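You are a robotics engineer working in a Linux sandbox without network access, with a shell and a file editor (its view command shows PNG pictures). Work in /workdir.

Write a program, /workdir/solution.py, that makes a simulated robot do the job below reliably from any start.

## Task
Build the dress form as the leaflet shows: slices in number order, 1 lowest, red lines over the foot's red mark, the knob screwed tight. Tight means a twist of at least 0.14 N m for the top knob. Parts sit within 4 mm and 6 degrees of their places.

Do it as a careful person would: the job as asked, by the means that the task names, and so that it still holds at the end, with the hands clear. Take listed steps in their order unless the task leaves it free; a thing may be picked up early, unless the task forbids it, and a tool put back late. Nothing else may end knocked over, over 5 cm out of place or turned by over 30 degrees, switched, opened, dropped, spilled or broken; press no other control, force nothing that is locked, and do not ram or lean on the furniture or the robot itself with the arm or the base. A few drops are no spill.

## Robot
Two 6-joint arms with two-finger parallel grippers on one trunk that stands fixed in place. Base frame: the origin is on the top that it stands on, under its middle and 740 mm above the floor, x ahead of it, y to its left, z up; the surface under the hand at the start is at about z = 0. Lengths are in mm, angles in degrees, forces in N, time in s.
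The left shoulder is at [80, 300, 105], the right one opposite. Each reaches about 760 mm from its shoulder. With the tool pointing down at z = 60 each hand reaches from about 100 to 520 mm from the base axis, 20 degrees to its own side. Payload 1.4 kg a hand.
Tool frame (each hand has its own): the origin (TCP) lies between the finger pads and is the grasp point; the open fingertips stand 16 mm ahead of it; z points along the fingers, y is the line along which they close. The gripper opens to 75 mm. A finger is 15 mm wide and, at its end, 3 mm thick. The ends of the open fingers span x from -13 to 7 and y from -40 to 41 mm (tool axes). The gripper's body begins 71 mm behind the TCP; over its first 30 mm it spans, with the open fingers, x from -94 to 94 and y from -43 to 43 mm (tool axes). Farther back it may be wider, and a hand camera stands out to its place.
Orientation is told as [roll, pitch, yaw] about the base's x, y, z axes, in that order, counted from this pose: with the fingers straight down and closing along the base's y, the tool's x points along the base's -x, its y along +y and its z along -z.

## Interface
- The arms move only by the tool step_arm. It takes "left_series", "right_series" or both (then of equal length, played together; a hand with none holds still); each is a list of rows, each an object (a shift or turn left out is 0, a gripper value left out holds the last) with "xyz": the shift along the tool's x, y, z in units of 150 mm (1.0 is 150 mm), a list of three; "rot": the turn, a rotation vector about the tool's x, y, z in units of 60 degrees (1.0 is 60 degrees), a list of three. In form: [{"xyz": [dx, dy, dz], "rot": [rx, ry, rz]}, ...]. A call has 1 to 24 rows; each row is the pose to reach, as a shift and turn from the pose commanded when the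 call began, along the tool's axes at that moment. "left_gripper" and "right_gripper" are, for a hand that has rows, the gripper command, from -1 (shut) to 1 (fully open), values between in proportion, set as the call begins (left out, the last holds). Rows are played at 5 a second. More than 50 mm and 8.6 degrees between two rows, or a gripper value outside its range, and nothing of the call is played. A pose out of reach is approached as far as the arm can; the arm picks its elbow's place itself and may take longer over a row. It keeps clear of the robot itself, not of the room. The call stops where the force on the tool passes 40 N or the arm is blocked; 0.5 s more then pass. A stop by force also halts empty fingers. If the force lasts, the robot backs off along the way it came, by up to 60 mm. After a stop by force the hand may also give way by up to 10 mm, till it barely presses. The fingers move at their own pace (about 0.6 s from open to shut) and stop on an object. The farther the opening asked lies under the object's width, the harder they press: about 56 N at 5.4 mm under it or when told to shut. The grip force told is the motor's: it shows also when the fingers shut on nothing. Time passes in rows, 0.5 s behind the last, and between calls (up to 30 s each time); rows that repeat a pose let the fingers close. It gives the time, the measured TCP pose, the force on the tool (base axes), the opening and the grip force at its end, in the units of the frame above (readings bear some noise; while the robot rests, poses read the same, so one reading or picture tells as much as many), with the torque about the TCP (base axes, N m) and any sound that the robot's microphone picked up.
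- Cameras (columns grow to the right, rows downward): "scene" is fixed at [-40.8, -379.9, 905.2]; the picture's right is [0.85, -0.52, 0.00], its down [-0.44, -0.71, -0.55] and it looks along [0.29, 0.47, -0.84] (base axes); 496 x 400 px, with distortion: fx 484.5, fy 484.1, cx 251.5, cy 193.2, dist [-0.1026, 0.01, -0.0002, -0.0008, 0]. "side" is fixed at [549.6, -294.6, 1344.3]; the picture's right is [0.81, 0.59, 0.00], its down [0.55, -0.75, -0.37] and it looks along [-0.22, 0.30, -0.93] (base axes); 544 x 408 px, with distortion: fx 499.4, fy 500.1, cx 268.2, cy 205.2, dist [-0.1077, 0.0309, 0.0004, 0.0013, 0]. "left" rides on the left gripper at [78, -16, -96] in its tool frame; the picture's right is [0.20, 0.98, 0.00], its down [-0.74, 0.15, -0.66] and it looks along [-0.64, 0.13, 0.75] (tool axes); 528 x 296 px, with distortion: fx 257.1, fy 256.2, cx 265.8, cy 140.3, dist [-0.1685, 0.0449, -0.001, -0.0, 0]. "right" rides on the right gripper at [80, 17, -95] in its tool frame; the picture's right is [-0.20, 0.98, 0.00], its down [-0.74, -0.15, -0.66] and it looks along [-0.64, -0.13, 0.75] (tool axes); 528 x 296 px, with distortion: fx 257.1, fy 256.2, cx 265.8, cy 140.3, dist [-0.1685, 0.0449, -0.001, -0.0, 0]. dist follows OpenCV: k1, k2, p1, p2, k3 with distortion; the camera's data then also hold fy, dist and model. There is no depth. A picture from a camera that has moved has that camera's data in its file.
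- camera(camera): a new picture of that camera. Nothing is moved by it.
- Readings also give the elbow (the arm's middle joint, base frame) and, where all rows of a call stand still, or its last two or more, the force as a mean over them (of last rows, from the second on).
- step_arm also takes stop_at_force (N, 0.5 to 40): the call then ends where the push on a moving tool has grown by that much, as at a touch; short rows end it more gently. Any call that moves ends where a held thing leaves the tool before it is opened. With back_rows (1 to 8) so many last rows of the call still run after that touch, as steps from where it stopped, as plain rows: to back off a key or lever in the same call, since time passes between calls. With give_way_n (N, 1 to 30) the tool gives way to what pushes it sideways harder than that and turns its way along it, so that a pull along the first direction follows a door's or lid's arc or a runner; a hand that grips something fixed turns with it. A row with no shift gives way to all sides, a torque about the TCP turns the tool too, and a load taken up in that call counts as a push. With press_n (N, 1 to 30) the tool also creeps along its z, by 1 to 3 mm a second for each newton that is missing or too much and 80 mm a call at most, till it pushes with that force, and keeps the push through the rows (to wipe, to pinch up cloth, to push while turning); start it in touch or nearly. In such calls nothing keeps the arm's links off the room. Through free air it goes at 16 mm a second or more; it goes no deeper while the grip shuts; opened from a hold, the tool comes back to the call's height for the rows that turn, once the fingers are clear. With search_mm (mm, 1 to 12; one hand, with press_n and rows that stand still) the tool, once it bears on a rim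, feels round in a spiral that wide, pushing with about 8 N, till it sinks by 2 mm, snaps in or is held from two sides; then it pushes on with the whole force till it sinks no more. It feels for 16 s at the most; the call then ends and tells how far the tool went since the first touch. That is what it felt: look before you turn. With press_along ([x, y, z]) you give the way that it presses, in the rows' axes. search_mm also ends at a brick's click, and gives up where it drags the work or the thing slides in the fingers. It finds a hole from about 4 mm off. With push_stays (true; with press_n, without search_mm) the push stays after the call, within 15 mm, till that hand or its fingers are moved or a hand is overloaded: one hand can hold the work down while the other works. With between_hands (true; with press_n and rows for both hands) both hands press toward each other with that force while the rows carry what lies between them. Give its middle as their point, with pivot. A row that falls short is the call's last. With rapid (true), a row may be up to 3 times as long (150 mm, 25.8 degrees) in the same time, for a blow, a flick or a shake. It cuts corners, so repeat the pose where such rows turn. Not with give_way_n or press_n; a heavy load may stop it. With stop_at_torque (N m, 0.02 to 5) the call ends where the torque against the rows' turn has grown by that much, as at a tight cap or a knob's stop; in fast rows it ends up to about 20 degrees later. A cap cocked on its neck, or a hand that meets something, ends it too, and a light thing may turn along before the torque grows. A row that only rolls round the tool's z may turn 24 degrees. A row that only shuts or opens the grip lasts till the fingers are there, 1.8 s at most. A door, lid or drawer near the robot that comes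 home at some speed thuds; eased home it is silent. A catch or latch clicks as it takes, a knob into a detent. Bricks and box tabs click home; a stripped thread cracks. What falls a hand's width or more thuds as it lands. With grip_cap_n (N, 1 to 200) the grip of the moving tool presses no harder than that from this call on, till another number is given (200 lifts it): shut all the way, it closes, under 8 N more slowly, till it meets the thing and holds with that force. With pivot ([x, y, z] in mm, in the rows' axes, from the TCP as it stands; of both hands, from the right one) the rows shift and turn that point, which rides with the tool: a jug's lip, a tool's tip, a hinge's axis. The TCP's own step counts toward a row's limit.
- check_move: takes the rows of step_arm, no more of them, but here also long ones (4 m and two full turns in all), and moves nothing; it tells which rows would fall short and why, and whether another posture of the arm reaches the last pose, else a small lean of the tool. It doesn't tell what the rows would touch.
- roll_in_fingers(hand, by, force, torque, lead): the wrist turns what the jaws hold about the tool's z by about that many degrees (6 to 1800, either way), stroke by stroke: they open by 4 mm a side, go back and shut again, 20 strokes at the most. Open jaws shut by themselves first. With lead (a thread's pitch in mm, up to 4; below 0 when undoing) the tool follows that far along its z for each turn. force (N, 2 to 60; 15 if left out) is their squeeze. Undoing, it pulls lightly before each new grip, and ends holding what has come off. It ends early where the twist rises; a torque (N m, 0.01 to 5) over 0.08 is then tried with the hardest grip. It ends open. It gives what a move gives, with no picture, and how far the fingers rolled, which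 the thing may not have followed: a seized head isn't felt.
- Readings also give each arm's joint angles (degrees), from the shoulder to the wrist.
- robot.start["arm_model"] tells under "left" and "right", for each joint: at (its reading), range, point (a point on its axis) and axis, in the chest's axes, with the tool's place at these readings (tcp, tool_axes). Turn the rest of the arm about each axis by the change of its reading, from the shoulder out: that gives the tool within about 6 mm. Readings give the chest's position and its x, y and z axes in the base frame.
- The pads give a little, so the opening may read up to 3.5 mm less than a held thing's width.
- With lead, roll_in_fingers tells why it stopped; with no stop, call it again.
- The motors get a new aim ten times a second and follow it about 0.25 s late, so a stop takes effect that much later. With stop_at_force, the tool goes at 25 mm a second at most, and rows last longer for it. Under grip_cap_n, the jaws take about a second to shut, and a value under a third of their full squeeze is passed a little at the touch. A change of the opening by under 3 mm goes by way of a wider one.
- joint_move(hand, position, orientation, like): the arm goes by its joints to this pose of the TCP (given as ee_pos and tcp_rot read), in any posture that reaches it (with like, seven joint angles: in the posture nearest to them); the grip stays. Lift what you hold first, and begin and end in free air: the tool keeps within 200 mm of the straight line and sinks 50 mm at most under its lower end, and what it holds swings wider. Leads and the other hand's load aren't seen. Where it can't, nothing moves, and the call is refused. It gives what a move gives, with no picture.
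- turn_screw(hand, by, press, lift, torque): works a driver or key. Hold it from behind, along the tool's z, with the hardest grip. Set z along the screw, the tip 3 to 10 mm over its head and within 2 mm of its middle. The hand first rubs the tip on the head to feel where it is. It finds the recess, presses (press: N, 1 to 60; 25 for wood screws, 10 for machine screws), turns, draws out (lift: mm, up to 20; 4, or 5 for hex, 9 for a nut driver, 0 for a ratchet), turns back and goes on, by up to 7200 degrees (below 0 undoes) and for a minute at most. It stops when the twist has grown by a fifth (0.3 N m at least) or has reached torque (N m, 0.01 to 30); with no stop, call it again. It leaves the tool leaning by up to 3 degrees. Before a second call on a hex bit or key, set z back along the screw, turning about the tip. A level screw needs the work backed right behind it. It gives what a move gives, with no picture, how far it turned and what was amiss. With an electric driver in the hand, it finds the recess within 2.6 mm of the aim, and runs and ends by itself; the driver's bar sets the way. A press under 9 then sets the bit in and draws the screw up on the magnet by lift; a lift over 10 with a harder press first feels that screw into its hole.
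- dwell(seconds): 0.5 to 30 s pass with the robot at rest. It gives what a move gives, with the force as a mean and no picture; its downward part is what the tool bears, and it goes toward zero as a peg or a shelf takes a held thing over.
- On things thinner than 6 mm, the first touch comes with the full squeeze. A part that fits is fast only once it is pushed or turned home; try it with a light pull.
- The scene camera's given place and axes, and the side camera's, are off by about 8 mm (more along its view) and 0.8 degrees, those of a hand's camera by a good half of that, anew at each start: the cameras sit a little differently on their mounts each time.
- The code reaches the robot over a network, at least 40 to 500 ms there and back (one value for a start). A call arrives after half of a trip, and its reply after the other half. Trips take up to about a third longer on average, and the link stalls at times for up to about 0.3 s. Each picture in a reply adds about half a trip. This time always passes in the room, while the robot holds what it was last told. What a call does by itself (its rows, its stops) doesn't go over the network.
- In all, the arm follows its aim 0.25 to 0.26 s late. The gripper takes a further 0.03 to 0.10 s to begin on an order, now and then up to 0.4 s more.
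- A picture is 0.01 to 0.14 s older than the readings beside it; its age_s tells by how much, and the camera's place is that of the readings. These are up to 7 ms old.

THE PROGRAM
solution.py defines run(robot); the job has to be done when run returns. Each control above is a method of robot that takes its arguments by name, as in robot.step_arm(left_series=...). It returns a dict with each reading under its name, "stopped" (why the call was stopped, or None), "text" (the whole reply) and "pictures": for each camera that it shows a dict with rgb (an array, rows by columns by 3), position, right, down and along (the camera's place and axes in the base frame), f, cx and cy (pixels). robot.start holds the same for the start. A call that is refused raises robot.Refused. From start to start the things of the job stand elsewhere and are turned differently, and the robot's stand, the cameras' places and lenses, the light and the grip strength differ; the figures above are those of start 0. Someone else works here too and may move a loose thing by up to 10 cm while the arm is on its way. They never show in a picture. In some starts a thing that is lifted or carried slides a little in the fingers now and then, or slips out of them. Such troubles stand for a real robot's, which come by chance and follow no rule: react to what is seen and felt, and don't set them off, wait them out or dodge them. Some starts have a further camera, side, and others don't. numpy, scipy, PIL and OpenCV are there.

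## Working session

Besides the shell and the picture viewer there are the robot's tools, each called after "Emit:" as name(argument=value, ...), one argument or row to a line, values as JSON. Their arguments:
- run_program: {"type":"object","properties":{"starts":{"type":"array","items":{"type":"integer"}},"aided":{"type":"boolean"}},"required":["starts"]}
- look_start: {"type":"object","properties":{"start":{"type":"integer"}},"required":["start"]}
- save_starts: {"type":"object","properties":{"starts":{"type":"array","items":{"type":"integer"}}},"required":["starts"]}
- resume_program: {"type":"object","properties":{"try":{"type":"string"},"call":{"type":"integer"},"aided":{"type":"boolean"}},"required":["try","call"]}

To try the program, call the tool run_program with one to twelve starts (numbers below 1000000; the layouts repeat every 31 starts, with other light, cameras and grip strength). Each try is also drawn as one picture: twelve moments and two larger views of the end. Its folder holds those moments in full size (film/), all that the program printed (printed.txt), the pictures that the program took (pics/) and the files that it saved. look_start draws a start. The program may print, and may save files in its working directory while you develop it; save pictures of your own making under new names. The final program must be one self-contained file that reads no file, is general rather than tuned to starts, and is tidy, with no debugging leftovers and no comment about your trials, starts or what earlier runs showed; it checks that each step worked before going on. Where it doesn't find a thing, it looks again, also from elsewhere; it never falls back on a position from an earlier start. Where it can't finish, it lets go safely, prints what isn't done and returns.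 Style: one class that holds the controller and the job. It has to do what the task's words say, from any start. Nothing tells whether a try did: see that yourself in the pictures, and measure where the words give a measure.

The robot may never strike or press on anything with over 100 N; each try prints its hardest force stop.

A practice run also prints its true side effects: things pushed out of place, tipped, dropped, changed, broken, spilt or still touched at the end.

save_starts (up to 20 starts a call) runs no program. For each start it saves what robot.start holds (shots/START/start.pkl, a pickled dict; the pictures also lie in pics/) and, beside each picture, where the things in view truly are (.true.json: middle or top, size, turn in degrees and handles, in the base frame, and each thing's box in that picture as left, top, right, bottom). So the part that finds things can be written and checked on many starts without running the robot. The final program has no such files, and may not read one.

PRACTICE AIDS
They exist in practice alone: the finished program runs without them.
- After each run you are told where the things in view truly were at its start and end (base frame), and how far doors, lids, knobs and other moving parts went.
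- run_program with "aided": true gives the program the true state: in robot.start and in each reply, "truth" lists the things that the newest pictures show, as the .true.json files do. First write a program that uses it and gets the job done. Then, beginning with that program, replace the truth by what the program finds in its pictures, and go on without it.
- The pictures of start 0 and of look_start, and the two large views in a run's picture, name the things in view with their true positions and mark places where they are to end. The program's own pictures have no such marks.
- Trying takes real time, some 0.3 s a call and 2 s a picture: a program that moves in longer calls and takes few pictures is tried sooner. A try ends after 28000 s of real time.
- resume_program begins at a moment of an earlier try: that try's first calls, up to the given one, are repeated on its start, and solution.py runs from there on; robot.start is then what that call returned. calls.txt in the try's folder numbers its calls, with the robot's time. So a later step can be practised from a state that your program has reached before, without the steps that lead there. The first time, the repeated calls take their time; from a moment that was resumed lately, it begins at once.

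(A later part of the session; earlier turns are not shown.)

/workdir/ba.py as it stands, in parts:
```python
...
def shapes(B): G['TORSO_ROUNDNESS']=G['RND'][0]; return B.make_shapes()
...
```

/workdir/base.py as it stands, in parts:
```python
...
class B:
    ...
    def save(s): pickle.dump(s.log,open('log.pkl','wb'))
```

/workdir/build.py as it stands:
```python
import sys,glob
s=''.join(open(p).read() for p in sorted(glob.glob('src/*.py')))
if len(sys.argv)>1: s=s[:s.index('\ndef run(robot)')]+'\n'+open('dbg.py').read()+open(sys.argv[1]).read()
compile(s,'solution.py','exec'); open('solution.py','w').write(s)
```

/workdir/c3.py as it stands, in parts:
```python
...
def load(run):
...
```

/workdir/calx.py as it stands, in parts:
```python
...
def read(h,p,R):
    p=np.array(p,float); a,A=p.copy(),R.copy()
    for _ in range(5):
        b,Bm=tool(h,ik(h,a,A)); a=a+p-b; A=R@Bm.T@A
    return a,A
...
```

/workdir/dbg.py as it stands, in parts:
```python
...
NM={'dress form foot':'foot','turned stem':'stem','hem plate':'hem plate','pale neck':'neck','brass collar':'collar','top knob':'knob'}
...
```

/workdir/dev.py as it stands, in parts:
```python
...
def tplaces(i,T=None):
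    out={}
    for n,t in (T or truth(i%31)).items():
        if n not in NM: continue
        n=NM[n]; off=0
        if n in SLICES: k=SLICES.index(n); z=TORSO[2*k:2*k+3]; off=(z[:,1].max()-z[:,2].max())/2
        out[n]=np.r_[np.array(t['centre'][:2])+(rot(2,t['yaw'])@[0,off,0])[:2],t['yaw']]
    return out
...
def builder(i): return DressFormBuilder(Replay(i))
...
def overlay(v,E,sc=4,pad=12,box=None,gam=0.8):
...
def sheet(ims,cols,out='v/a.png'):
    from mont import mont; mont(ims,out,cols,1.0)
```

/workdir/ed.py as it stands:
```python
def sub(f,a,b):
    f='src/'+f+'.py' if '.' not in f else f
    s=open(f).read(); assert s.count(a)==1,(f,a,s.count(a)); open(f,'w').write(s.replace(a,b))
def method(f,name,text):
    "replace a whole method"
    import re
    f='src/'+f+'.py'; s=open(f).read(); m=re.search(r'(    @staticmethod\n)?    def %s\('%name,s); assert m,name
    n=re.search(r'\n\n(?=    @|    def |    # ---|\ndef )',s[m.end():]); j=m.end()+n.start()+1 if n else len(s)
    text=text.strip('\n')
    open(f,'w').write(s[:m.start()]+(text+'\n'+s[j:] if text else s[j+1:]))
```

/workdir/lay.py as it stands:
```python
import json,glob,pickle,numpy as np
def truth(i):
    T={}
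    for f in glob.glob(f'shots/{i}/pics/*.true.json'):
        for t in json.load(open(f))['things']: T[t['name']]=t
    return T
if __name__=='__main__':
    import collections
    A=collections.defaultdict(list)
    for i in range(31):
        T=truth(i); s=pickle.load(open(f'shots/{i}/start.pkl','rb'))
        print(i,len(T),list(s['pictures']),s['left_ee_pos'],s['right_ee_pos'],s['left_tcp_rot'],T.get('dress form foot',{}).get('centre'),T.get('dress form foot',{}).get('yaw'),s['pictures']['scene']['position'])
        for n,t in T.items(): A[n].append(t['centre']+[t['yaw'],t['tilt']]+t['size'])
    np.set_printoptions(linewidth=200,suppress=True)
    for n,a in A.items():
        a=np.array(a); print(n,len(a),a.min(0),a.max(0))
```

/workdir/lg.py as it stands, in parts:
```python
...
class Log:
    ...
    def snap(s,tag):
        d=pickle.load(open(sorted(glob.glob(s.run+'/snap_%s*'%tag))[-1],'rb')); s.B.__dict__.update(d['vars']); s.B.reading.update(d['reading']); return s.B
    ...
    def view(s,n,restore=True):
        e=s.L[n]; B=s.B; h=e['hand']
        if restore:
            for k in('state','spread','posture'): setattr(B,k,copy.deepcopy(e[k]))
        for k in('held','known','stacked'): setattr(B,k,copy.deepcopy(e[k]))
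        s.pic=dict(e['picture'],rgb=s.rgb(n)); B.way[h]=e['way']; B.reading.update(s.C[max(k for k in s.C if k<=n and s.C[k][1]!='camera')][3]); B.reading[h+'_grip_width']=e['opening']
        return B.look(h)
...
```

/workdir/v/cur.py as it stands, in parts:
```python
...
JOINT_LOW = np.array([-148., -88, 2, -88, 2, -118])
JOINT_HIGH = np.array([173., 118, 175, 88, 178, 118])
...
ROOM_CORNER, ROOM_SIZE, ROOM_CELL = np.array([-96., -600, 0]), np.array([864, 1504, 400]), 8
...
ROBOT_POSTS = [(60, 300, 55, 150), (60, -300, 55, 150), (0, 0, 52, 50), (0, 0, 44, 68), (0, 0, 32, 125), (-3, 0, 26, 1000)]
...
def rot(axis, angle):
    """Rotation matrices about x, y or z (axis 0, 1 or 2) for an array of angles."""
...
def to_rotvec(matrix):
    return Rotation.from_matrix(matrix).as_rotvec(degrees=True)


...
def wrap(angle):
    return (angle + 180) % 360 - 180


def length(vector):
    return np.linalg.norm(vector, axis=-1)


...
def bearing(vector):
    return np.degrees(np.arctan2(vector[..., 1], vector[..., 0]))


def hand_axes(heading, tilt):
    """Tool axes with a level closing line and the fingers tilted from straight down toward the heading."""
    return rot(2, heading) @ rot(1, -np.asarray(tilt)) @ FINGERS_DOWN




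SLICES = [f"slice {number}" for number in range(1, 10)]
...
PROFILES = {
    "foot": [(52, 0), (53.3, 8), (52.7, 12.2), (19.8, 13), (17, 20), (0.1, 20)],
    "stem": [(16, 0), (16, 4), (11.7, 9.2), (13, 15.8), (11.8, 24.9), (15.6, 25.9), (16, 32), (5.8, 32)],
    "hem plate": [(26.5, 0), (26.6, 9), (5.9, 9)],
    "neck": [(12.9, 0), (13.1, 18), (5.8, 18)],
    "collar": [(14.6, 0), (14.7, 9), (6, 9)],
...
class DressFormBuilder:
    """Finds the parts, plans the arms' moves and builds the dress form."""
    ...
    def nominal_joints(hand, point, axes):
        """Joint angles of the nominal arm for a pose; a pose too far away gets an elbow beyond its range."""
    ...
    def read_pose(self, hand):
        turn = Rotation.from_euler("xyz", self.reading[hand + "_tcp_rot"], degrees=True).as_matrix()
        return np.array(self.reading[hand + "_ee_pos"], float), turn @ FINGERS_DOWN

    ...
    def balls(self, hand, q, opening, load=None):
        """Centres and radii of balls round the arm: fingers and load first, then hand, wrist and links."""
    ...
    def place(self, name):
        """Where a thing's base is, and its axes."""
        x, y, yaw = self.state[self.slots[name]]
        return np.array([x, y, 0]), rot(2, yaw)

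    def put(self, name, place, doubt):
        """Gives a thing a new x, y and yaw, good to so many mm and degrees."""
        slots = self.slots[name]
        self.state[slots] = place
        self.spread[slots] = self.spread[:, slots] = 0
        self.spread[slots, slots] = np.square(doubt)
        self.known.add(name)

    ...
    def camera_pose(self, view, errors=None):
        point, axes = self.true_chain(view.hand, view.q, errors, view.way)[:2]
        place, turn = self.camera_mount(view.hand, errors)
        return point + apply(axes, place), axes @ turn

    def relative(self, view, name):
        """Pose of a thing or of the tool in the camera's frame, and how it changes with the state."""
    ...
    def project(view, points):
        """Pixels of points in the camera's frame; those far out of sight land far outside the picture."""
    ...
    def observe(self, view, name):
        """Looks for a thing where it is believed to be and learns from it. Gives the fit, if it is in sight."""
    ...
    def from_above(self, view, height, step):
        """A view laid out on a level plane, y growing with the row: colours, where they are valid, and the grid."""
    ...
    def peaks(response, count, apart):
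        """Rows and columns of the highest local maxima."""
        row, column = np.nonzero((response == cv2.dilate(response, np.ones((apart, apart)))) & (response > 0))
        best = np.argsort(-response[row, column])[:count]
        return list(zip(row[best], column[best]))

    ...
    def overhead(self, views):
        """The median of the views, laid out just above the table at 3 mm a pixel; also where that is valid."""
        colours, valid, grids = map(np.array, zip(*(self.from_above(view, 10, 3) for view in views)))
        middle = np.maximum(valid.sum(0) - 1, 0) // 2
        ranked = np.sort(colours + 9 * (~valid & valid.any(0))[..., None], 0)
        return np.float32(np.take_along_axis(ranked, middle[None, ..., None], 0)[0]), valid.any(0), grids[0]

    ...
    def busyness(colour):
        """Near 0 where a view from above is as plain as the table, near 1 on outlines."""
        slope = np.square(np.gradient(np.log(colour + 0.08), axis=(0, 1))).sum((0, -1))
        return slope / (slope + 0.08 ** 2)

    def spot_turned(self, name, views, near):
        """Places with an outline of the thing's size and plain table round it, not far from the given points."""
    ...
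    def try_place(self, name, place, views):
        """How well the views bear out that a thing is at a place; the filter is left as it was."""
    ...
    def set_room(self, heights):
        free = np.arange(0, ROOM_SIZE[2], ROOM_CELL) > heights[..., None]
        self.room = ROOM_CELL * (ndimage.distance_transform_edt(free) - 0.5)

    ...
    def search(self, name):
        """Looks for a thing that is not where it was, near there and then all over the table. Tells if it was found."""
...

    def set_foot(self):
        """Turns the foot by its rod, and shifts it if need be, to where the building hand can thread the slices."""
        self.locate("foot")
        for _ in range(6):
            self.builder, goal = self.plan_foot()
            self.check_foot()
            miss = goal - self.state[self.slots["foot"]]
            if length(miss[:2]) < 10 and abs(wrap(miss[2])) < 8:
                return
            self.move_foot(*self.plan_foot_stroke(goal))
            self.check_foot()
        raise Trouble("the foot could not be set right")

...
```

```bash
cd /workdir; cat runs/020_start10/printed.txt | cut -c1-200 | head -30; grep -E "pick|put|=====" runs/020_start10/detail.txt | tail -22; python3 - <<'E'
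from lg import *
L=Log('020_start10')
for n,c in L.C.items():
    r=c[3]
    if r.get('stopped') or any('reach' in k for k in r): print(n,r.get('by'),r['left_ee_pos'],r['left_tcp_rot'],r['left_joint angles'],r['stopped'])
E
```

```text
found 14 missing {'hem plate'} hands ['left', 'right'] off {}
the fingers missed the slice 4; trying again
  !call 350 None ["row 1 (row 1: the arm would meet the robot's body; short by 9.0 mm and"]
the left arm was stopped; trying again
  !call 354 None ["row 1 (row 1: the arm would meet the robot's body; short by 9.0 mm and"]
the left arm was stopped; trying again
  !call 358 None ["row 1 (row 1: the arm would meet the robot's body; short by 11.0 mm an"]
the left arm was stopped; trying again
  !call 362 None ["row 1 (row 1: the arm would meet the robot's body; short by 10.0 mm an"]
the left arm was stopped; trying again
  !call 366 None ["row 1 (row 1: the arm would meet the robot's body; short by 11.0 mm an"]
the left arm was stopped; trying again
Stopped: the left arm was stopped. Not done: slice 5, slice 6, slice 7, slice 8, slice 9, neck, collar, knob.
picks/blocks  set:0/0 stm:1/0 hee:2/0 sl1:1/0 sl2:2/0 sl3:1/0 sl4:3/0 calls 372 t 659.4 twists []
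178 put left [172.  612.  310.3]
186 pick left hem plate 110 32.0 [171.1 611.8 309.2]
207 ===== slice 1
207 pick left slice 1 180 32.0 [420.6 242.1  76.5]
228 ===== slice 2
228 pick left slice 2 180 20.0 [439.5 588.1 163.4]
241 put left [428.  580.  200.6]
248 pick left slice 2 180 35.0 [428.5 579.2 200.4]
270 ===== slice 3
270 pick left slice 3 180 35.0 [344.2 494.5 183.2]
292 ===== slice 4
292 pick left slice 4 135 0.0 [218.5 488.3 160.6]
308 pick left slice 4 0 -9.0 [232.1 446.6  83. ]
317 put left [292.  516.  153.5]
324 pick left slice 4 180 35.0 [290.6 516.9 153.6]
347 ===== slice 5
347 pick left slice 5 60 10.0 [144.4 374.8  18.4]
350 pick left slice 5 60 10.0 [145.3 374.   18.5]
354 pick left slice 5 60 10.0 [145.1 374.   18.5]
358 pick left slice 5 60 10.0 [145.  373.9  18.5]
362 pick left slice 5 60 10.0 [145.2 374.2  18.6]
366 pick left slice 5 60 10.0 [145.4 374.   18.4]
350 slide [138.1, 361.3, 76.7] [1.7, -11.3, 71.9] [-39.1, -40.6, 0.0, 140.7, 71.3, 97.5, 32.4] None
354 slide [138.8, 361.5, 75.1] [1.8, -11.0, 71.9] [-39.1, -40.2, 0.0, 140.9, 70.9, 97.5, 32.4] None
358 slide [138.9, 360.4, 76.7] [1.8, -11.1, 72.1] [-38.5, -40.4, 0.0, 140.7, 71.4, 97.6, 33.2] None
362 slide [139.0, 360.1, 76.6] [1.8, -11.1, 71.9] [-38.3, -40.4, 0.0, 140.7, 71.4, 97.6, 33.2] None
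366 slide [139.3, 360.9, 76.6] [1.8, -11.2, 71.9] [-38.5, -40.3, 0.0, 140.7, 71.2, 97.6, 33.0] None
370 slide [139.2, 359.8, 76.4] [1.8, -11.1, 71.9] [-38.2, -40.3, 0.0, 140.7, 71.4, 97.6, 33.3] None
```

```bash
cd /workdir; cat > d3.py <<'E'
def run(robot):
    B=DressFormBuilder(robot); h='left'; rng=np.random.default_rng(1); out=[]
    B.set_room(np.full(ROOM_SIZE[:2]//ROOM_CELL,-100.))
    here,HA=B.read_pose(h)
    while len(out)<260:
        az=rng.uniform(-120,100); head=az+rng.uniform(-115,115); tilt=rng.uniform(-35,45); z=rng.choice([20,20,50,80,rng.uniform(80,260)])
        A=hand_axes(head,tilt); r=np.linspace(250,60,22); P=np.array([60,300,z])+np.outer(r,rot(2,az)[:,0])
        q=B.nominal_joints(h,P,A); ok=np.minimum(q-JOINT_LOW,JOINT_HIGH-q).min(-1)>2
        if not ok[:8].all(): continue
        mid=np.array([60,300,120])+300*rot(2,az/2)[:,0]
        PP=np.vstack([mid,P]); AA=np.array([hand_axes(head/2,tilt/2)]+[A]*22)
        rows=[{"xyz":(s/150).tolist(),"rot":(t/60).tolist()} for s,t in zip((PP-here)@HA,to_rotvec(HA.T@AA))]
        try: rep=robot.check_move(left_series=rows)
        except robot.Refused as e: print('ref',str(e)[:80]); continue
        out.append((az,head,tilt,z,q,ok,rep['text']))
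    pickle.dump(out,open('probe.pkl','wb'))
    for o in out[:2]: print(o[-1][:500])
E
python3 build.py d3.py
```

```text
(no output)
```

Emit:
run_program(
  starts=[10],
  aided=true,
)

```text
start 10: the program ran to its end; ended at 41 s after 260 calls; force stops 0; side effects: none; picture: runs/021_start10/film.png
truly, at the start (base frame, mm): dress form foot middle [314.0, 351.0, 125.0], turned -89.0 degrees; turned stem middle [135.0, 602.0, 16.0], turned -53.0 degrees; hem plate middle [252.0, 631.0, 5.0], turned -46.0 degrees; number one slice middle [421.0, 239.0, 9.0], turned 76.0 degrees; number two slice middle [442.0, 583.0, 9.0], turned 163.0 degrees; number three slice middle [347.0, 490.0, 9.0], turned -177.0 degrees; number four slice middle [222.0, 486.0, 9.0], turned 160.0 degrees; number five slice middle [148.0, 371.0, 9.0], turned 18.0 degrees; number six slice middle [370.0, 70.0, 9.0], turned 23.0 degrees; number seven slice middle [197.0, 74.0, 9.0], turned 124.0 degrees; number eight slice middle [497.0, 448.0, 9.0], turned 89.0 degrees; number nine slice middle [418.0, 388.0, 9.0], turned -95.0 degrees; pale neck middle [277.0, 175.0, 9.0], turned -10.0 degrees; brass collar middle [498.0, 178.0, 5.0], turned -52.0 degrees; top knob middle [317.0, 235.0, 14.0], turned 171.0 degrees; name bar middle [455.0, -340.0, 11.0], turned -90.0 degrees
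truly, at the end (base frame, mm): dress form foot middle [314.0, 351.0, 125.0], turned -89.0 degrees; turned stem middle [135.0, 602.0, 16.0], turned -53.0 degrees; hem plate middle [252.0, 631.0, 5.0], turned -46.0 degrees; number one slice middle [421.0, 239.0, 9.0], turned 76.0 degrees; number two slice middle [442.0, 583.0, 9.0], turned 163.0 degrees; number three slice middle [347.0, 490.0, 9.0], turned -177.0 degrees; number four slice middle [222.0, 486.0, 9.0], turned 160.0 degrees; number five slice middle [148.0, 371.0, 9.0], turned 18.0 degrees; number six slice middle [370.0, 70.0, 9.0], turned 23.0 degrees; number seven slice middle [197.0, 74.0, 9.0], turned 124.0 degrees; number eight slice middle [497.0, 448.0, 9.0], turned 89.0 degrees; number nine slice middle [418.0, 388.0, 9.0], turned -95.0 degrees; pale neck middle [277.0, 175.0, 9.0], turned -10.0 degrees; brass collar middle [498.0, 178.0, 5.0], turned -52.0 degrees; top knob middle [317.0, 235.0, 14.0], turned 171.0 degrees; name bar middle [455.0, -340.0, 11.0], turned -90.0 degrees
left hand would fall short: row 16, 17, 18, 19, 20, 21, 22, 23 (row 16: the arm would meet the robot's body; short by 6.0 mm and 0.0 degrees; no clear posture reaches the last pose from here)
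left hand would fall short: row 16, 17, 18, 19, 20, 21, 22, 23 (row 16: the arm would meet the robot's body; short by 3.0 mm and 0.0 degrees; no clear posture reaches the last pose from here)
```

```bash
cd /workdir; cat > t20.py <<'E'
from dev import *
import re,collections
B=builder(10); h='left'; O=pickle.load(open('runs/021_start10/probe.pkl','rb')); why=collections.Counter(); R=[]
r=np.linspace(250,60,22)
for az,head,tilt,z,q,ok,t in O:
    m=re.search(r'\(row (\d+): ([^;]*); short by ([\d.]+)',t)
    if not m: why['none']+=1; k=21; s=0; w='none'
    else: w=m[2]; why[w[:50]]+=1; k=int(m[1])-2; s=float(m[3])
    if k<1: continue
    if 'body' in w and ok[k]:
        P=np.array([60,300,z])+(r[k]+s)*rot(2,az)[:,0]; qq=B.nominal_joints(h,P,hand_axes(head,tilt))
        c,rad=B.balls(h,qq,75); res=[]
        for p in ROBOT_POSTS[:1]:
            g=np.hypot(np.maximum(length(c[:,:2]-p[:2])-p[2],0),np.maximum(c[:,2]-p[3],0))-rad; g[-9:]=999
        ts=(length(c[:-9,None]-c[-5:])-rad[-5:]).min(-1)-rad[:-9]-5
        i=g.argmin(); R.append((g[i],ts.min(),i,c[i,2],length(c[i,:2]-[60,300])-rad[i],bearing(c[i]-[60,300,0]),az,wrap(head-az),tilt,z,r[k]+s,ts.argmin()))
print(why); R=np.array(R); R=R[np.argsort(-np.minimum(R[:,0],R[:,1]))]
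np.set_printoptions(precision=0,suppress=True); print(len(R)); print('gap self ball z r bearing az head tilt z r'); print(R[::3])
E
python3 t20.py
```

```text
Counter({"the arm would meet the robot's body": 216, 'joint 4 at its end (1 is at the shoulder)': 26, 'joint 6 at its end (1 is at the shoulder)': 18})
179
gap self ball z r bearing az head tilt z r
[[  57.   81.   23.   64.  112.   94.   87.  -69.   44.   20.  184.   25.]
 [  51.   71.   23.   69.  106.   79.   70.  -81.   34.   20.  172.   25.]
 [  51.   76.   10.   70.  106.  -73.  -83.   96.  -22.   20.  170.   10.]
 [  49.   76.   10.   70.  104.  100.   96.   53.   31.   20.  173.   43.]
 [  46.   63.   11.   84.  101.   80.   79.   98.   23.   20.  166.   12.]
 [  44.   48.   30.  136.   99.  126.   94.  -61.   -4.   20.  157.   30.]
 [  40.   63.   30.   42.   95.  -14.  -66.  -47.   42.   20.  180.   47.]
 [  37.   68.   10.   76.   92.  -59.  -69.   78.   -4.   20.  151.   10.]
 [  34.   60.   23.  103.   89.  -82.  -75.  -55.   25.   50.  154.   23.]
 [  31.   50.   30.  105.   86.  -31.  -76.  -49.   14.   20.  164.   30.]
 [  29.   53.   10.  104.   84.  104.   90.   42.   22.   50.  141.   33.]
 [  24.   42.   24.  114.   79.  -61.  -58.  -90.   24.   50.  142.   24.]
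 [  21.   60.   23.   71.   76.   58.   61.  -61.   29.   20.  144.   42.]
 [  18.   49.   12.   90.   73.  -31.  -50.  111.    7.   20.  144.   12.]
 [  17.   41.   23.  106.   72.   46.   59.  -65.    5.   50.  128.   23.]
 [  16.   43.   23.  101.   71.   41.   35.  -72.   31.   50.  139.   23.]
 [  16.   54.   10.   76.   71.   26.   17.   64.   14.   20.  132.   33.]
 [  16.   32.   30.  128.   71.   39.  -25.  -51.   17.   50.  129.   30.]
 [  15.   42.    0.    9.   70.  -58.  -66.   62.  -18.   20.  110.   30.]
 [  14.   25.   30.  131.   69.   -9.   40.   35.   -1.   20.  122.   30.]
 [  14.   20.    0.   72.   69.   91.   85.   67.  -19.   83.  110.   10.]
 [  13.   51.   10.   76.   68.  -14.  -27.   75.   -2.   20.  126.   33.]
 [  12.   17.   13.   81.   67.   88.   99.  -59.  -14.   93.  106.   30.]
 [  12.   45.   10.   75.   67.  -25.  -50.   58.   -6.   20.  109.   33.]
 [  11.   18.   10.  146.   66.  -30.  -57.   65.  -15.   94.  108.   10.]
 [  11.   29.   24.  123.   66.  -63.  -46. -115.  -18.   80.  141.   24.]
 [  10.   33.   23.  100.   65.   34.   46. -100.  -22.   50.  130.   23.]
 [  13.    9.   13.   68.   68.   -1.   12.  -55.  -14.   80.  105.   30.]
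 [   9.   25.   30.  116.   64.  -31.  -72.  -41.    8.   20.  154.   30.]
 [   9.   25.   10.  128.   64.   71.   82.   75.   36.   80.  131.   10.]
 [   8.   47.   10.   71.   63.    1.   -9.  100.  -19.   20.  128.   33.]
 [   8.   23.   24.  120.   63.  -51.  -27. -109.  -22.   80.  133.   23.]
 [   7.   47.   10.   69.   62.    4.   -7.  104.  -23.   20.  129.   33.]
 [   7.   26.   23.  136.   62.   78.   91.  -62.   10.   80.  120.   23.]
 [   7.   25.   11.  135.   62.  -25.  -36.  112.   -3.   80.  133.   11.]
 [   6.   25.   23.  136.   61.   46.   45.  -82.   13.   80.  125.   23.]
 [   6.   28.   30.  111.   61.  -25.   -8.    3.   25.   50.  206.   30.]
 [  12.    5.   30.  153.   67.   28.   54.   24.  -18.   20.  118.   30.]
 [   5.   30.   30.   97.   60.  -94.  -82.   -1.   18.   20.  199.   30.]
 [   4.   23.    8.  145.   59.   81.   53.   36.    7.  109.   90.   10.]
 [   4.   39.   10.   66.   59.    4.    4.   55.   41.   20.  132.   42.]
 [   3.   14.   23.  129.   58.   29.   46.  -97.  -24.   80.  121.   23.]
 [   2.   18.   11.  143.   57.  -56.  -57.  105.   18.   80.  122.   12.]
 [   1.   16.   30.  123.   56.  -19.  -18.   -8.   20.   50.  200.   30.]
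 [   1.    6.   30.  163.   51.  -59.    7.   35.   -2.   50.   89.   30.]
 [   0.   27.   30.  100.   55.  -59.   -0.   24.   16.   20.  140.   30.]
 [  -0.   36.   30.   50.   55.  -22.   47.   22.   38.   20.  149.   47.]
 [  -1.    9.   33.  158.   53.   18.   -0.   29.   12.   80.   90.   30.]
 [  -2.   12.   30.  127.   53.   31.    2.  -25.   18.   50.  180.   30.]
 [  -3.    6.   30.  130.   52.  -20.  -55.  -37.    0.   20.  142.   30.]
 [  -4.   14.   30.  117.   51. -125.  -72.   23.    7.   20.  131.   30.]
 [  -4.    2.   30.  128.   51. -104.  -78.    9.    1.   20.  152.   30.]
 [  -7.   -1.   30.  147.   48.   36.   -6.  -57.  -12.   20.  101.   30.]
 [   3.   -9.   30.  148.   58.   52.   59.   -8.  -13.   20.  142.   30.]
 [  -5.  -10.   30.  162.   44.  -13.    3.   -0.   -1.   50.  150.   30.]
 [ -11.   -8.   30.  156.   42.  -68.  -26.   43.  -22.   20.   64.   30.]
 [   4.  -12.    0.   68.   59.  100.   68.   21.  -14.   80.   74.   30.]
 [  14.  -14.   30.  183.   42.  -17.   -1.   -1.  -18.   50.  111.   30.]
 [  -1.  -14.   30.  169.   31.  -70.  -16.   18.   -6.   50.  100.   30.]
 [ -17.    9.   30.  149.   38.  -56.  -36.    1.   39.  122.  195.   30.]]
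```

```bash
cd /workdir; python3 - <<'E'
exec(open('t20.py').read().split("print(why)")[0])
R=np.array(R); R=R[np.minimum(R[:,0],R[:,1])>17]
for x in R[np.argsort(R[:,6])]:
    az,hd,tilt,z,rr=x[6:11]; P=np.array([60,300,z])+rr*rot(2,az)[:,0]; q=B.nominal_joints(h,P,hand_axes(az+hd,tilt)); c,rad=B.balls(h,q,75); c=c-[60,300,0]
    low=np.argsort(c[:,2]-rad)[:6]; i=low[np.argmin(length(c[low,:2]))]
    print(x[[0,6,7,8,9,10]].round(),'low ball',c[i].round(),rad[i])
E
python3 - <<'E'
from PIL import Image
im=Image.open('/workdir/shots/10/pics/000_scene.png') if __import__('os').path.exists('/workdir/shots/10/pics/000_scene.png') else None
import glob; print(glob.glob('/workdir/shots/10/pics/*.png'))
a=Image.open('/workdir/start0/pics/000_side.png'); a.resize((816,612)).save('/workdir/v/a.png')
E
```

```text
[ 45. -84.  51.  -3.  20. 141.] low ball [  31. -106.    7.] 3.0
[ 51. -83.  96. -22.  20. 170.] low ball [  16. -130.   13.] 4.0
[ 48. -77. -59.   5.  20. 164.] low ball [  14. -129.   15.] 4.0
[ 31. -76. -49.  14.  20. 164.] low ball [  10. -134.   14.] 4.0
[ 34. -75. -55.  25.  50. 154.] low ball [  11. -123.   44.] 4.0
[ 37. -69.  78.  -4.  20. 151.] low ball [  43. -104.    7.] 3.0
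[ 40. -66. -47.  42.  20. 180.] low ball [  37. -149.   13.] 4.0
[ 51. -66. -65.  -9.  20. 158.] low ball [  39. -115.    7.] 3.0
[  31.  -62. -110.  -12.   50.  158.] low ball [  64. -103.   44.] 4.0
[ 24. -58. -90.  24.  50. 142.] low ball [ 55. -88.  36.] 3.0
[ 18. -50. 111.   7.  20. 144.] low ball [ 60. -89.   7.] 3.0
[ 31. -45. -90.   1.  20. 149.] low ball [ 81. -76.   6.] 3.0
[ 23. -44. -88. -16.  50. 138.] low ball [ 76. -64.  38.] 3.0
[ 37. -41.  12.  39.  20. 234.] low ball [ 195. -118.   13.] 4.0
[ 25. -16.  21.  36.  20. 199.] low ball [187. -17.  13.] 4.0
[ 17.  -1. -66.  27.  50. 140.] low ball [105. -16.  43.] 4.0
[ 18.  43.  35.  14.  20. 132.] low ball [59. 95. 14.] 4.0
[ 36.  48.  46. -25.  20. 126.] low ball [47. 82. 10.] 3.0
[ 46.  57.  76. -21.  20. 151.] low ball [60. 95.  9.] 3.0
[ 21.  61. -61.  29.  20. 144.] low ball [69. 88. 13.] 4.0
[ 18.  62.  31.  11.  20. 143.] low ball [ 30. 121.  14.] 4.0
[ 40.  65.  56.  43.  20. 170.] low ball [ 40. 134.  13.] 4.0
[ 33.  68.  83.  -5.  50. 148.] low ball [ 42. 101.  37.] 3.0
[ 41.  68.  89.   9.  20. 159.] low ball [ 46. 112.   6.] 3.0
[ 51.  70. -81.  34.  20. 172.] low ball [ 50. 124.  13.] 4.0
[ 52.  73.  60.   2.  20. 160.] low ball [ 23. 124.   6.] 3.0
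[ 39.  74. -67.  10.  20. 154.] low ball [ 43. 110.  14.] 4.0
[ 59.  75.  38. -23.  50. 145.] low ball [  6. 117.  39.] 3.0
[ 46.  79.  98.  23.  20. 166.] low ball [ 22. 125.   9.] 3.0
[ 57.  87. -69.  44.  20. 184.] low ball [ 22. 147.  13.] 4.0
[ 23.  88.  34.  12.  20. 141.] low ball [-26. 118.  14.] 4.0
[ 42.  89. -63. -22.  20. 148.] low ball [ 11. 110.   9.] 3.0
[ 51.  89. -79.   6.  20. 169.] low ball [  5. 130.   6.] 3.0
[ 29.  90.  42.  22.  50. 141.] low ball [-26. 114.  44.] 4.0
[ 53.  90.  68.  19.  20. 173.] low ball [-11. 136.  14.] 4.0
[ 49.  91.  43.  38.  20. 175.] low ball [-31. 147.  13.] 4.0
[ 28.  92.  34.  41.  20. 168.] low ball [-37. 145.  13.] 4.0
[ 44.  94. -61.  -4.  20. 157.] low ball [  6. 122.   7.] 3.0
[ 50.  94. -76.  14.  20. 170.] low ball [ -4. 132.  14.] 4.0
[ 47.  94.  81. -23.  50. 156.] low ball [ -6. 117.  39.] 3.0
[ 49.  96.  53.  31.  20. 173.] low ball [-36. 138.  13.] 4.0
['/workdir/shots/10/pics/000_scene.png', '/workdir/shots/10/pics/000_left.png', '/workdir/shots/10/pics/000_right.png', '/workdir/shots/10/pics/000_side.png']
```

View /workdir/v/a.png

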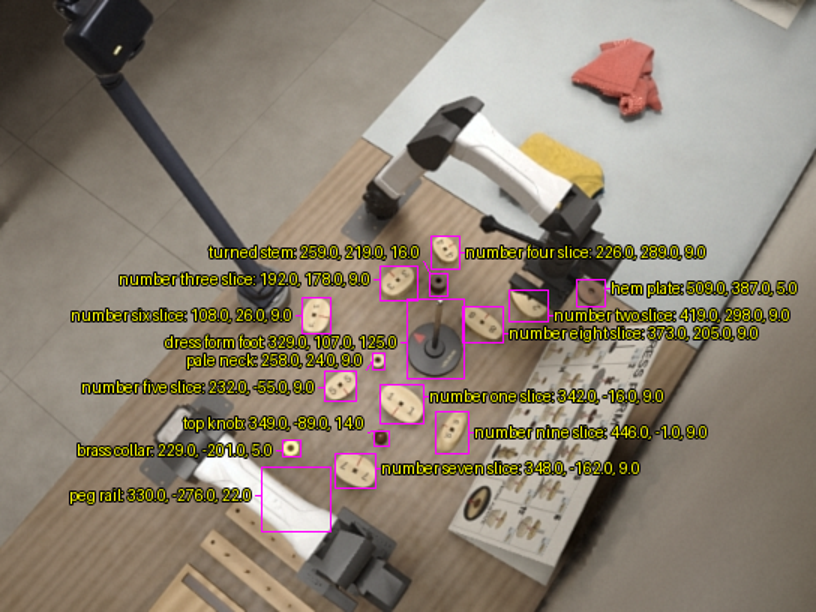

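```bash
cd /workdir; python3 - <<'E'
exec(open('t20.py').read().split("print(why)")[0])
from scipy.optimize import minimize
R=np.array(R); C=[]
for x in R:
    az,hd,tilt,z,rr=x[6:11]; P=np.array([60,300,z])+rr*rot(2,az)[:,0]; q=B.nominal_joints(h,P,hand_axes(az+hd,tilt)); c,rad=B.balls(h,q,75); C.append(c[:-9]-[60,300,0])
C=np.array(C); rad=rad[:-9]
def gaps(p):
    posts=np.array([[0,0,p[0],p[1]],[p[5],p[2],p[3],p[4]],[p[5],-p[2],p[3],p[4]]])
    g=np.hypot(np.maximum(length(C[:,:,None,:2]-posts[:,:2])-posts[:,2],0),np.maximum(C[:,:,None,2]-posts[:,3],0))-rad[:,None]
    return np.minimum(g.min((1,2)),R[:,1])
for p in ([55,150,0,0,0,0],[67,150,80,62,48,0],[64,150,80,55,45,0],[62,150,75,60,45,0]): print(p,np.percentile(gaps(p),[5,25,50,75,90,95,100]).round())
f=lambda p:(lambda g:np.where(g>0,3*g,-g).mean())(gaps(p))
r=minimize(f,[64,150,80,55,45,0],method='Powell'); print(r.x.round(),np.percentile(gaps(r.x),[5,25,50,75,90,95,100]).round())
E
```

```text
[55, 150, 0, 0, 0, 0] [-13.   1.   8.  16.  41.  49.  57.]
[67, 150, 80, 62, 48, 0] [-17. -11.  -9.  -4.   0.   2.   5.]
[64, 150, 80, 55, 45, 0] [-16.  -9.  -6.  -1.   4.   5.   8.]
[62, 150, 75, 60, 45, 0] [-15.  -9.  -5.   0.   5.   7.  10.]
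[ 69. 112.  64.  55.  48.  -1.] [-14.  -7.  -3.  -0.   2.   3.   9.]
```

```bash
cd /workdir; grep -h "find" runs/020*/detail.txt | grep -v slice | awk '{printf "%s %s %s %s | ",$1,$3,$4,substr($NF,1,4)}'; echo; cat > t21.py <<'E'
from lg import *
for run in sys.argv[1:]:
    L=Log(run); ns=sorted(L.L)[:24]; V=[L.view(n) for n in ns]; B=L.snap('set_foot'); T=tplaces(0,{k2:L.L[ns[-1]]['truth'][k] for k2,k in NM.items() if k in L.L[ns[-1]]['truth']})
    name='hem plate'; B.known.discard(name); t=T[name]; print(run,t)
    P=B.spot_turned(name,V,np.array([B.place(k)[0][:2] for k in B.known])); print([int(length(p[:2]-t[:2])) for p in P]); print([round(B.try_place(name,p,V)[0],2) for p in P], B.try_place(name,t,V))
    B.put(name,t,[4,4,5]); ims=[]
    for v in sorted(V,key=lambda v:length(B.relative(v,name)[0])):
        f=B.observe(v,name)
        if f: print('  d %d sc %.2f ag %.2f su %.1f'%(length(B.relative(v,name)[0]),f.score,f.agreement,f.surprise)); ims.append(overlay(v,[f.edges],sc=200,pad=15))
    c,val,g=B.overhead(V); i=((t[:2]-ROOM_CORNER[:2])/3).astype(int); cr=lambda a:cv2.resize((255*a[max(i[1]-33,0):i[1]+33,max(i[0]-33,0):i[0]+33]).astype(np.uint8),(200,200),interpolation=0)
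    ims=[cr(c[...,::-1]),cr(np.dstack([B.busyness(c)*val]*3))]+ims[:4]; ALL=globals().get('ALL',[])+ims+[ims[0]*0]*(6-len(ims))
sheet(ALL,6)
E
python3 t21.py 020_start6 020_start10 020_start1
```

```text
57 foot True 0.67 | 57 collar True 0.56 | 57 knob True 0.79 | 57 neck True 0.64 | 57 stem True 0.43 | 57 hem plate 0.49 | 57 foot True 0.64 | 57 collar True 0.63 | 57 knob True 0.84 | 57 neck True 0.69 | 57 stem True 0.49 | 57 hem plate None | 169 hem plate 0.35 | 57 foot True 0.64 | 57 collar True 0.64 | 57 knob True 0.80 | 57 neck True 0.75 | 57 stem True 0.49 | 57 hem plate 0.56 | 105 foot True 0.64 | 57 foot True 0.62 | 57 collar True 0.63 | 57 knob True 0.84 | 57 neck True 0.63 | 57 stem True 0.51 | 57 hem plate 0.51 | 57 foot True 0.52 | 57 collar True 0.76 | 57 knob True 0.83 | 57 neck True 0.73 | 57 stem True 0.40 | 57 hem plate None | 185 hem plate None | 239 hem plate None | 293 hem plate 0.45 | 57 foot True 0.67 | 57 collar True 0.69 | 57 knob True 0.82 | 57 neck True 0.76 | 57 stem True 0.51 | 57 hem plate 0.55 | 
020_start6 [313.  72.   0.]
[411, 545, 409, 477, 478, 542, 256, 365, 537, 319]
[np.float64(0.02), np.float64(0.03), np.float64(0.03), np.float64(0.03), np.float64(0.03), np.float64(0.04), np.float64(0.04), np.float64(0.04), np.float64(0.03), np.float64(0.13)] (np.float64(0.4147091860701474), array([313.08,  71.74,  -0.16]))
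  d 443 sc 0.68 ag 0.76 su 0.6
  d 461 sc 0.63 ag 0.53 su 0.9
  d 466 sc 0.62 ag 0.63 su 1.8
  d 474 sc 0.70 ag 0.78 su 1.0
  d 488 sc 0.60 ag 0.69 su 1.0
  d 501 sc 0.73 ag 0.70 su 0.7
  d 521 sc 0.78 ag 0.76 su 0.6
  d 543 sc 0.87 ag 0.90 su 0.3
  d 612 sc 0.83 ag 0.81 su 0.3
020_start10 [252. 631. -46.]
[383, 721, 450, 649, 790, 808, 376, 414, 110, 674]
[np.float64(0.04), np.float64(0.04), np.float64(0.03), np.float64(0.04), np.float64(0.04), np.float64(0.03), np.float64(0.04), np.float64(0.03), np.float64(0.04), np.float64(0.03)] (np.float64(0.33976065464753813), array([251.61, 635.43, -45.95]))
  d 446 sc 0.61 ag 0.69 su 1.1
  d 455 sc 0.53 ag 0.68 su 1.4
020_start1 [486. 224. 176.]
[3, 551, 717, 685, 249, 672, 453, 737, 608, 733]
[np.float64(0.5), np.float64(0.02), np.float64(0.02), np.float64(0.03), np.float64(0.03), np.float64(0.02), np.float64(0.04), np.float64(0.02), np.float64(0.03), np.float64(0.04)] (np.float64(0.5027356022666453), array([485.29, 223.88, 175.71]))
  d 481 sc 0.70 ag 0.76 su 0.8
  d 493 sc 0.62 ag 0.66 su 0.5
  d 493 sc 0.75 ag 0.79 su 1.0
  d 497 sc 0.63 ag 0.75 su 1.7
  d 528 sc 0.82 ag 0.80 su 0.8
  d 596 sc 0.77 ag 0.83 su 0.4
  d 615 sc 0.81 ag 0.81 su 0.4
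  d 643 sc 0.85 ag 0.87 su 0.5
```

View /workdir/v/a.png

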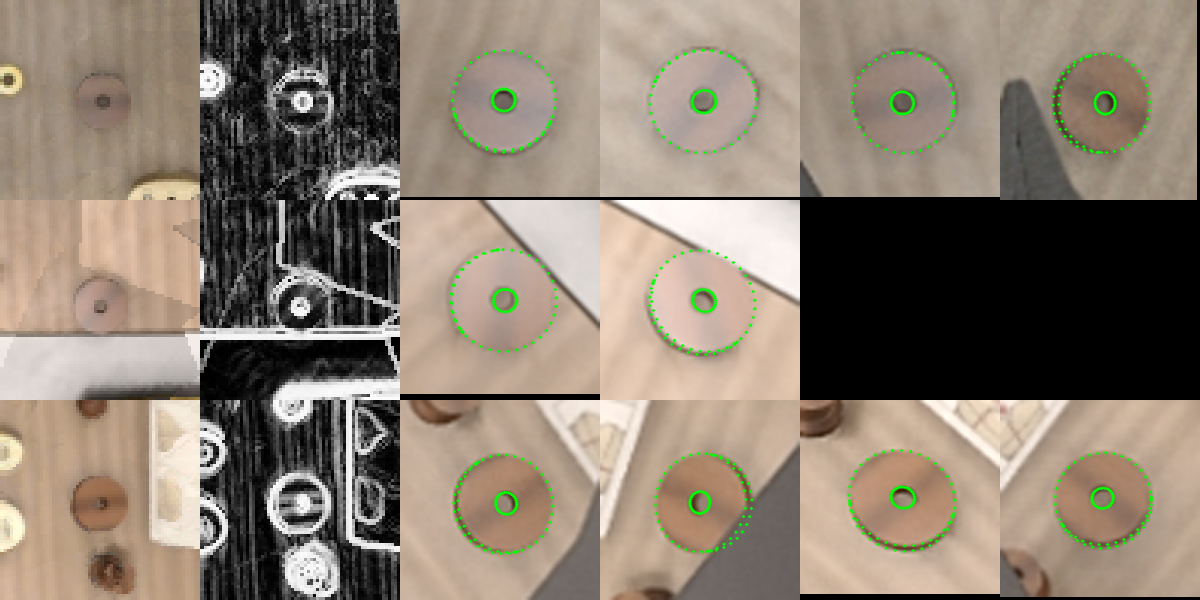

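```bash
cd /workdir; python3 - <<'E'
from ed import *
method('e_find','spot_turned','''
    def spot_turned(self, name, views, near):
        """Places, not far from the given points, where the views show a circle like the thing's upper rim."""
        radius, height = max(PROFILES[name], key=lambda corner: corner[0] + corner[1] / 4)
        directions = count = 0
        for view in views:
            colour, valid, grid = self.from_above(view, height, 2)
            dy, dx = np.gradient(np.log(colour + 0.08), axis=(0, 1))
            valid = ndimage.binary_erosion(valid)
            power = (dx * dx + dy * dy).mean(-1) + 0.02 ** 2
            directions = directions + np.array([dx * dx - dy * dy, 2 * dx * dy]).mean(-1) * valid / power
            count = count + valid
        y, x = 2 * np.mgrid[-30:31, -30:31]
        ring, angle = np.exp(-((np.hypot(x, y) - radius) / 2) ** 2), 2 * np.arctan2(y, x)
        response = sum(cv2.filter2D(layer / (count + 0.3), -1, ring * wave)
                       for layer, wave in zip(directions, (np.cos(angle), np.sin(angle))))
        response[length(grid[..., None, :2] - near).min(-1) > 260] = 0
        for other in self.known - set(self.stacked):
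            response[length(grid[..., :2] - self.place(other)[0][:2]) < 0.8 * self.shapes[other].radius + 8] = 0
        return [np.r_[grid[spot][:2], 0] for spot in self.peaks(response, 8, 11)]
''')
E
cat > t21.py <<'E'
from lg import *
for run in sys.argv[1:]:
    L=Log(run); ns=sorted(L.L)[:24]; V=[L.view(n) for n in ns]; B=L.snap('set_foot'); T=tplaces(0,{k2:L.L[ns[-1]]['truth'][k] for k2,k in NM.items() if k in L.L[ns[-1]]['truth']})
    B.known=set(SLICES); out=[]; t0=time.time()
    for name in ["foot", "collar", "knob", "neck", "stem", "hem plate"]:
        t=T[name]; P=B.spot_turned(name,V,np.array([B.place(k)[0][:2] for k in B.known])); d=[int(length(p[:2]-t[:2])) for p in P]
        P3=[]
        near=[v for v in sorted(V,key=lambda v:length(B.project(v,(np.r_[t[:2],0]-B.camera_pose(v)[0])@B.camera_pose(v)[1])-[264,120]))[:2]]
        d3=[int(length(p[:2]-t[:2])) for p in B.spot_turned(name,near,np.array([B.place(k)[0][:2] for k in B.known]))]
        out.append('%s #%d/%dmm (#%d/%d)'%(name[:4],np.argmin(d),min(d),np.argmin(d3),min(d3))); B.put(name,t,[1,1,1])
    print(run,*out,'%.0fs'%(time.time()-t0))
E
python3 t21.py 020_start6 020_start10 020_start1 020_start7 & python3 t21.py 020_start12 020_start24 016_start8 016_start3; wait
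```

```text
020_start6 foot #0/0mm (#0/2) coll #0/2mm (#0/2) knob #1/2mm (#1/2) neck #0/2mm (#0/2) stem #0/3mm (#0/2) hem  #0/1mm (#0/1) 25s
020_start10 foot #0/3mm (#0/2) coll #0/2mm (#1/2) knob #1/4mm (#1/4) neck #0/4mm (#0/4) stem #0/6mm (#1/5) hem  #0/3mm (#0/5) 27s
020_start1 foot #0/1mm (#0/3) coll #0/2mm (#1/6) knob #1/1mm (#1/5) neck #0/1mm (#0/1) stem #0/1mm (#0/1) hem  #0/0mm (#0/0) 27s
020_start7 foot #0/0mm (#0/2) coll #0/0mm (#0/0) knob #1/1mm (#1/1) neck #0/0mm (#0/0) stem #0/1mm (#1/1) hem  #0/2mm (#0/1) 26s
020_start12 foot #0/4mm (#0/4) coll #0/3mm (#1/195) knob #1/2mm (#1/4) neck #0/3mm (#0/3) stem #0/4mm (#0/4) hem  #0/1mm (#0/3) 26s
020_start24 foot #0/2mm (#0/2) coll #0/0mm (#2/0) knob #1/0mm (#1/2) neck #0/1mm (#2/1) stem #0/0mm (#0/0) hem  #0/4mm (#0/1) 26s
016_start8 foot #0/3mm (#0/5) coll #0/1mm (#2/1) knob #1/3mm (#1/5) neck #0/2mm (#0/2) stem #0/3mm (#2/253) hem  #0/3mm (#0/5) 27s
016_start3 foot #0/2mm (#0/2) coll #0/2mm (#0/2) knob #1/2mm (#0/2) neck #0/3mm (#0/3) stem #0/2mm (#0/1) hem  #0/1mm (#0/2) 26s
```

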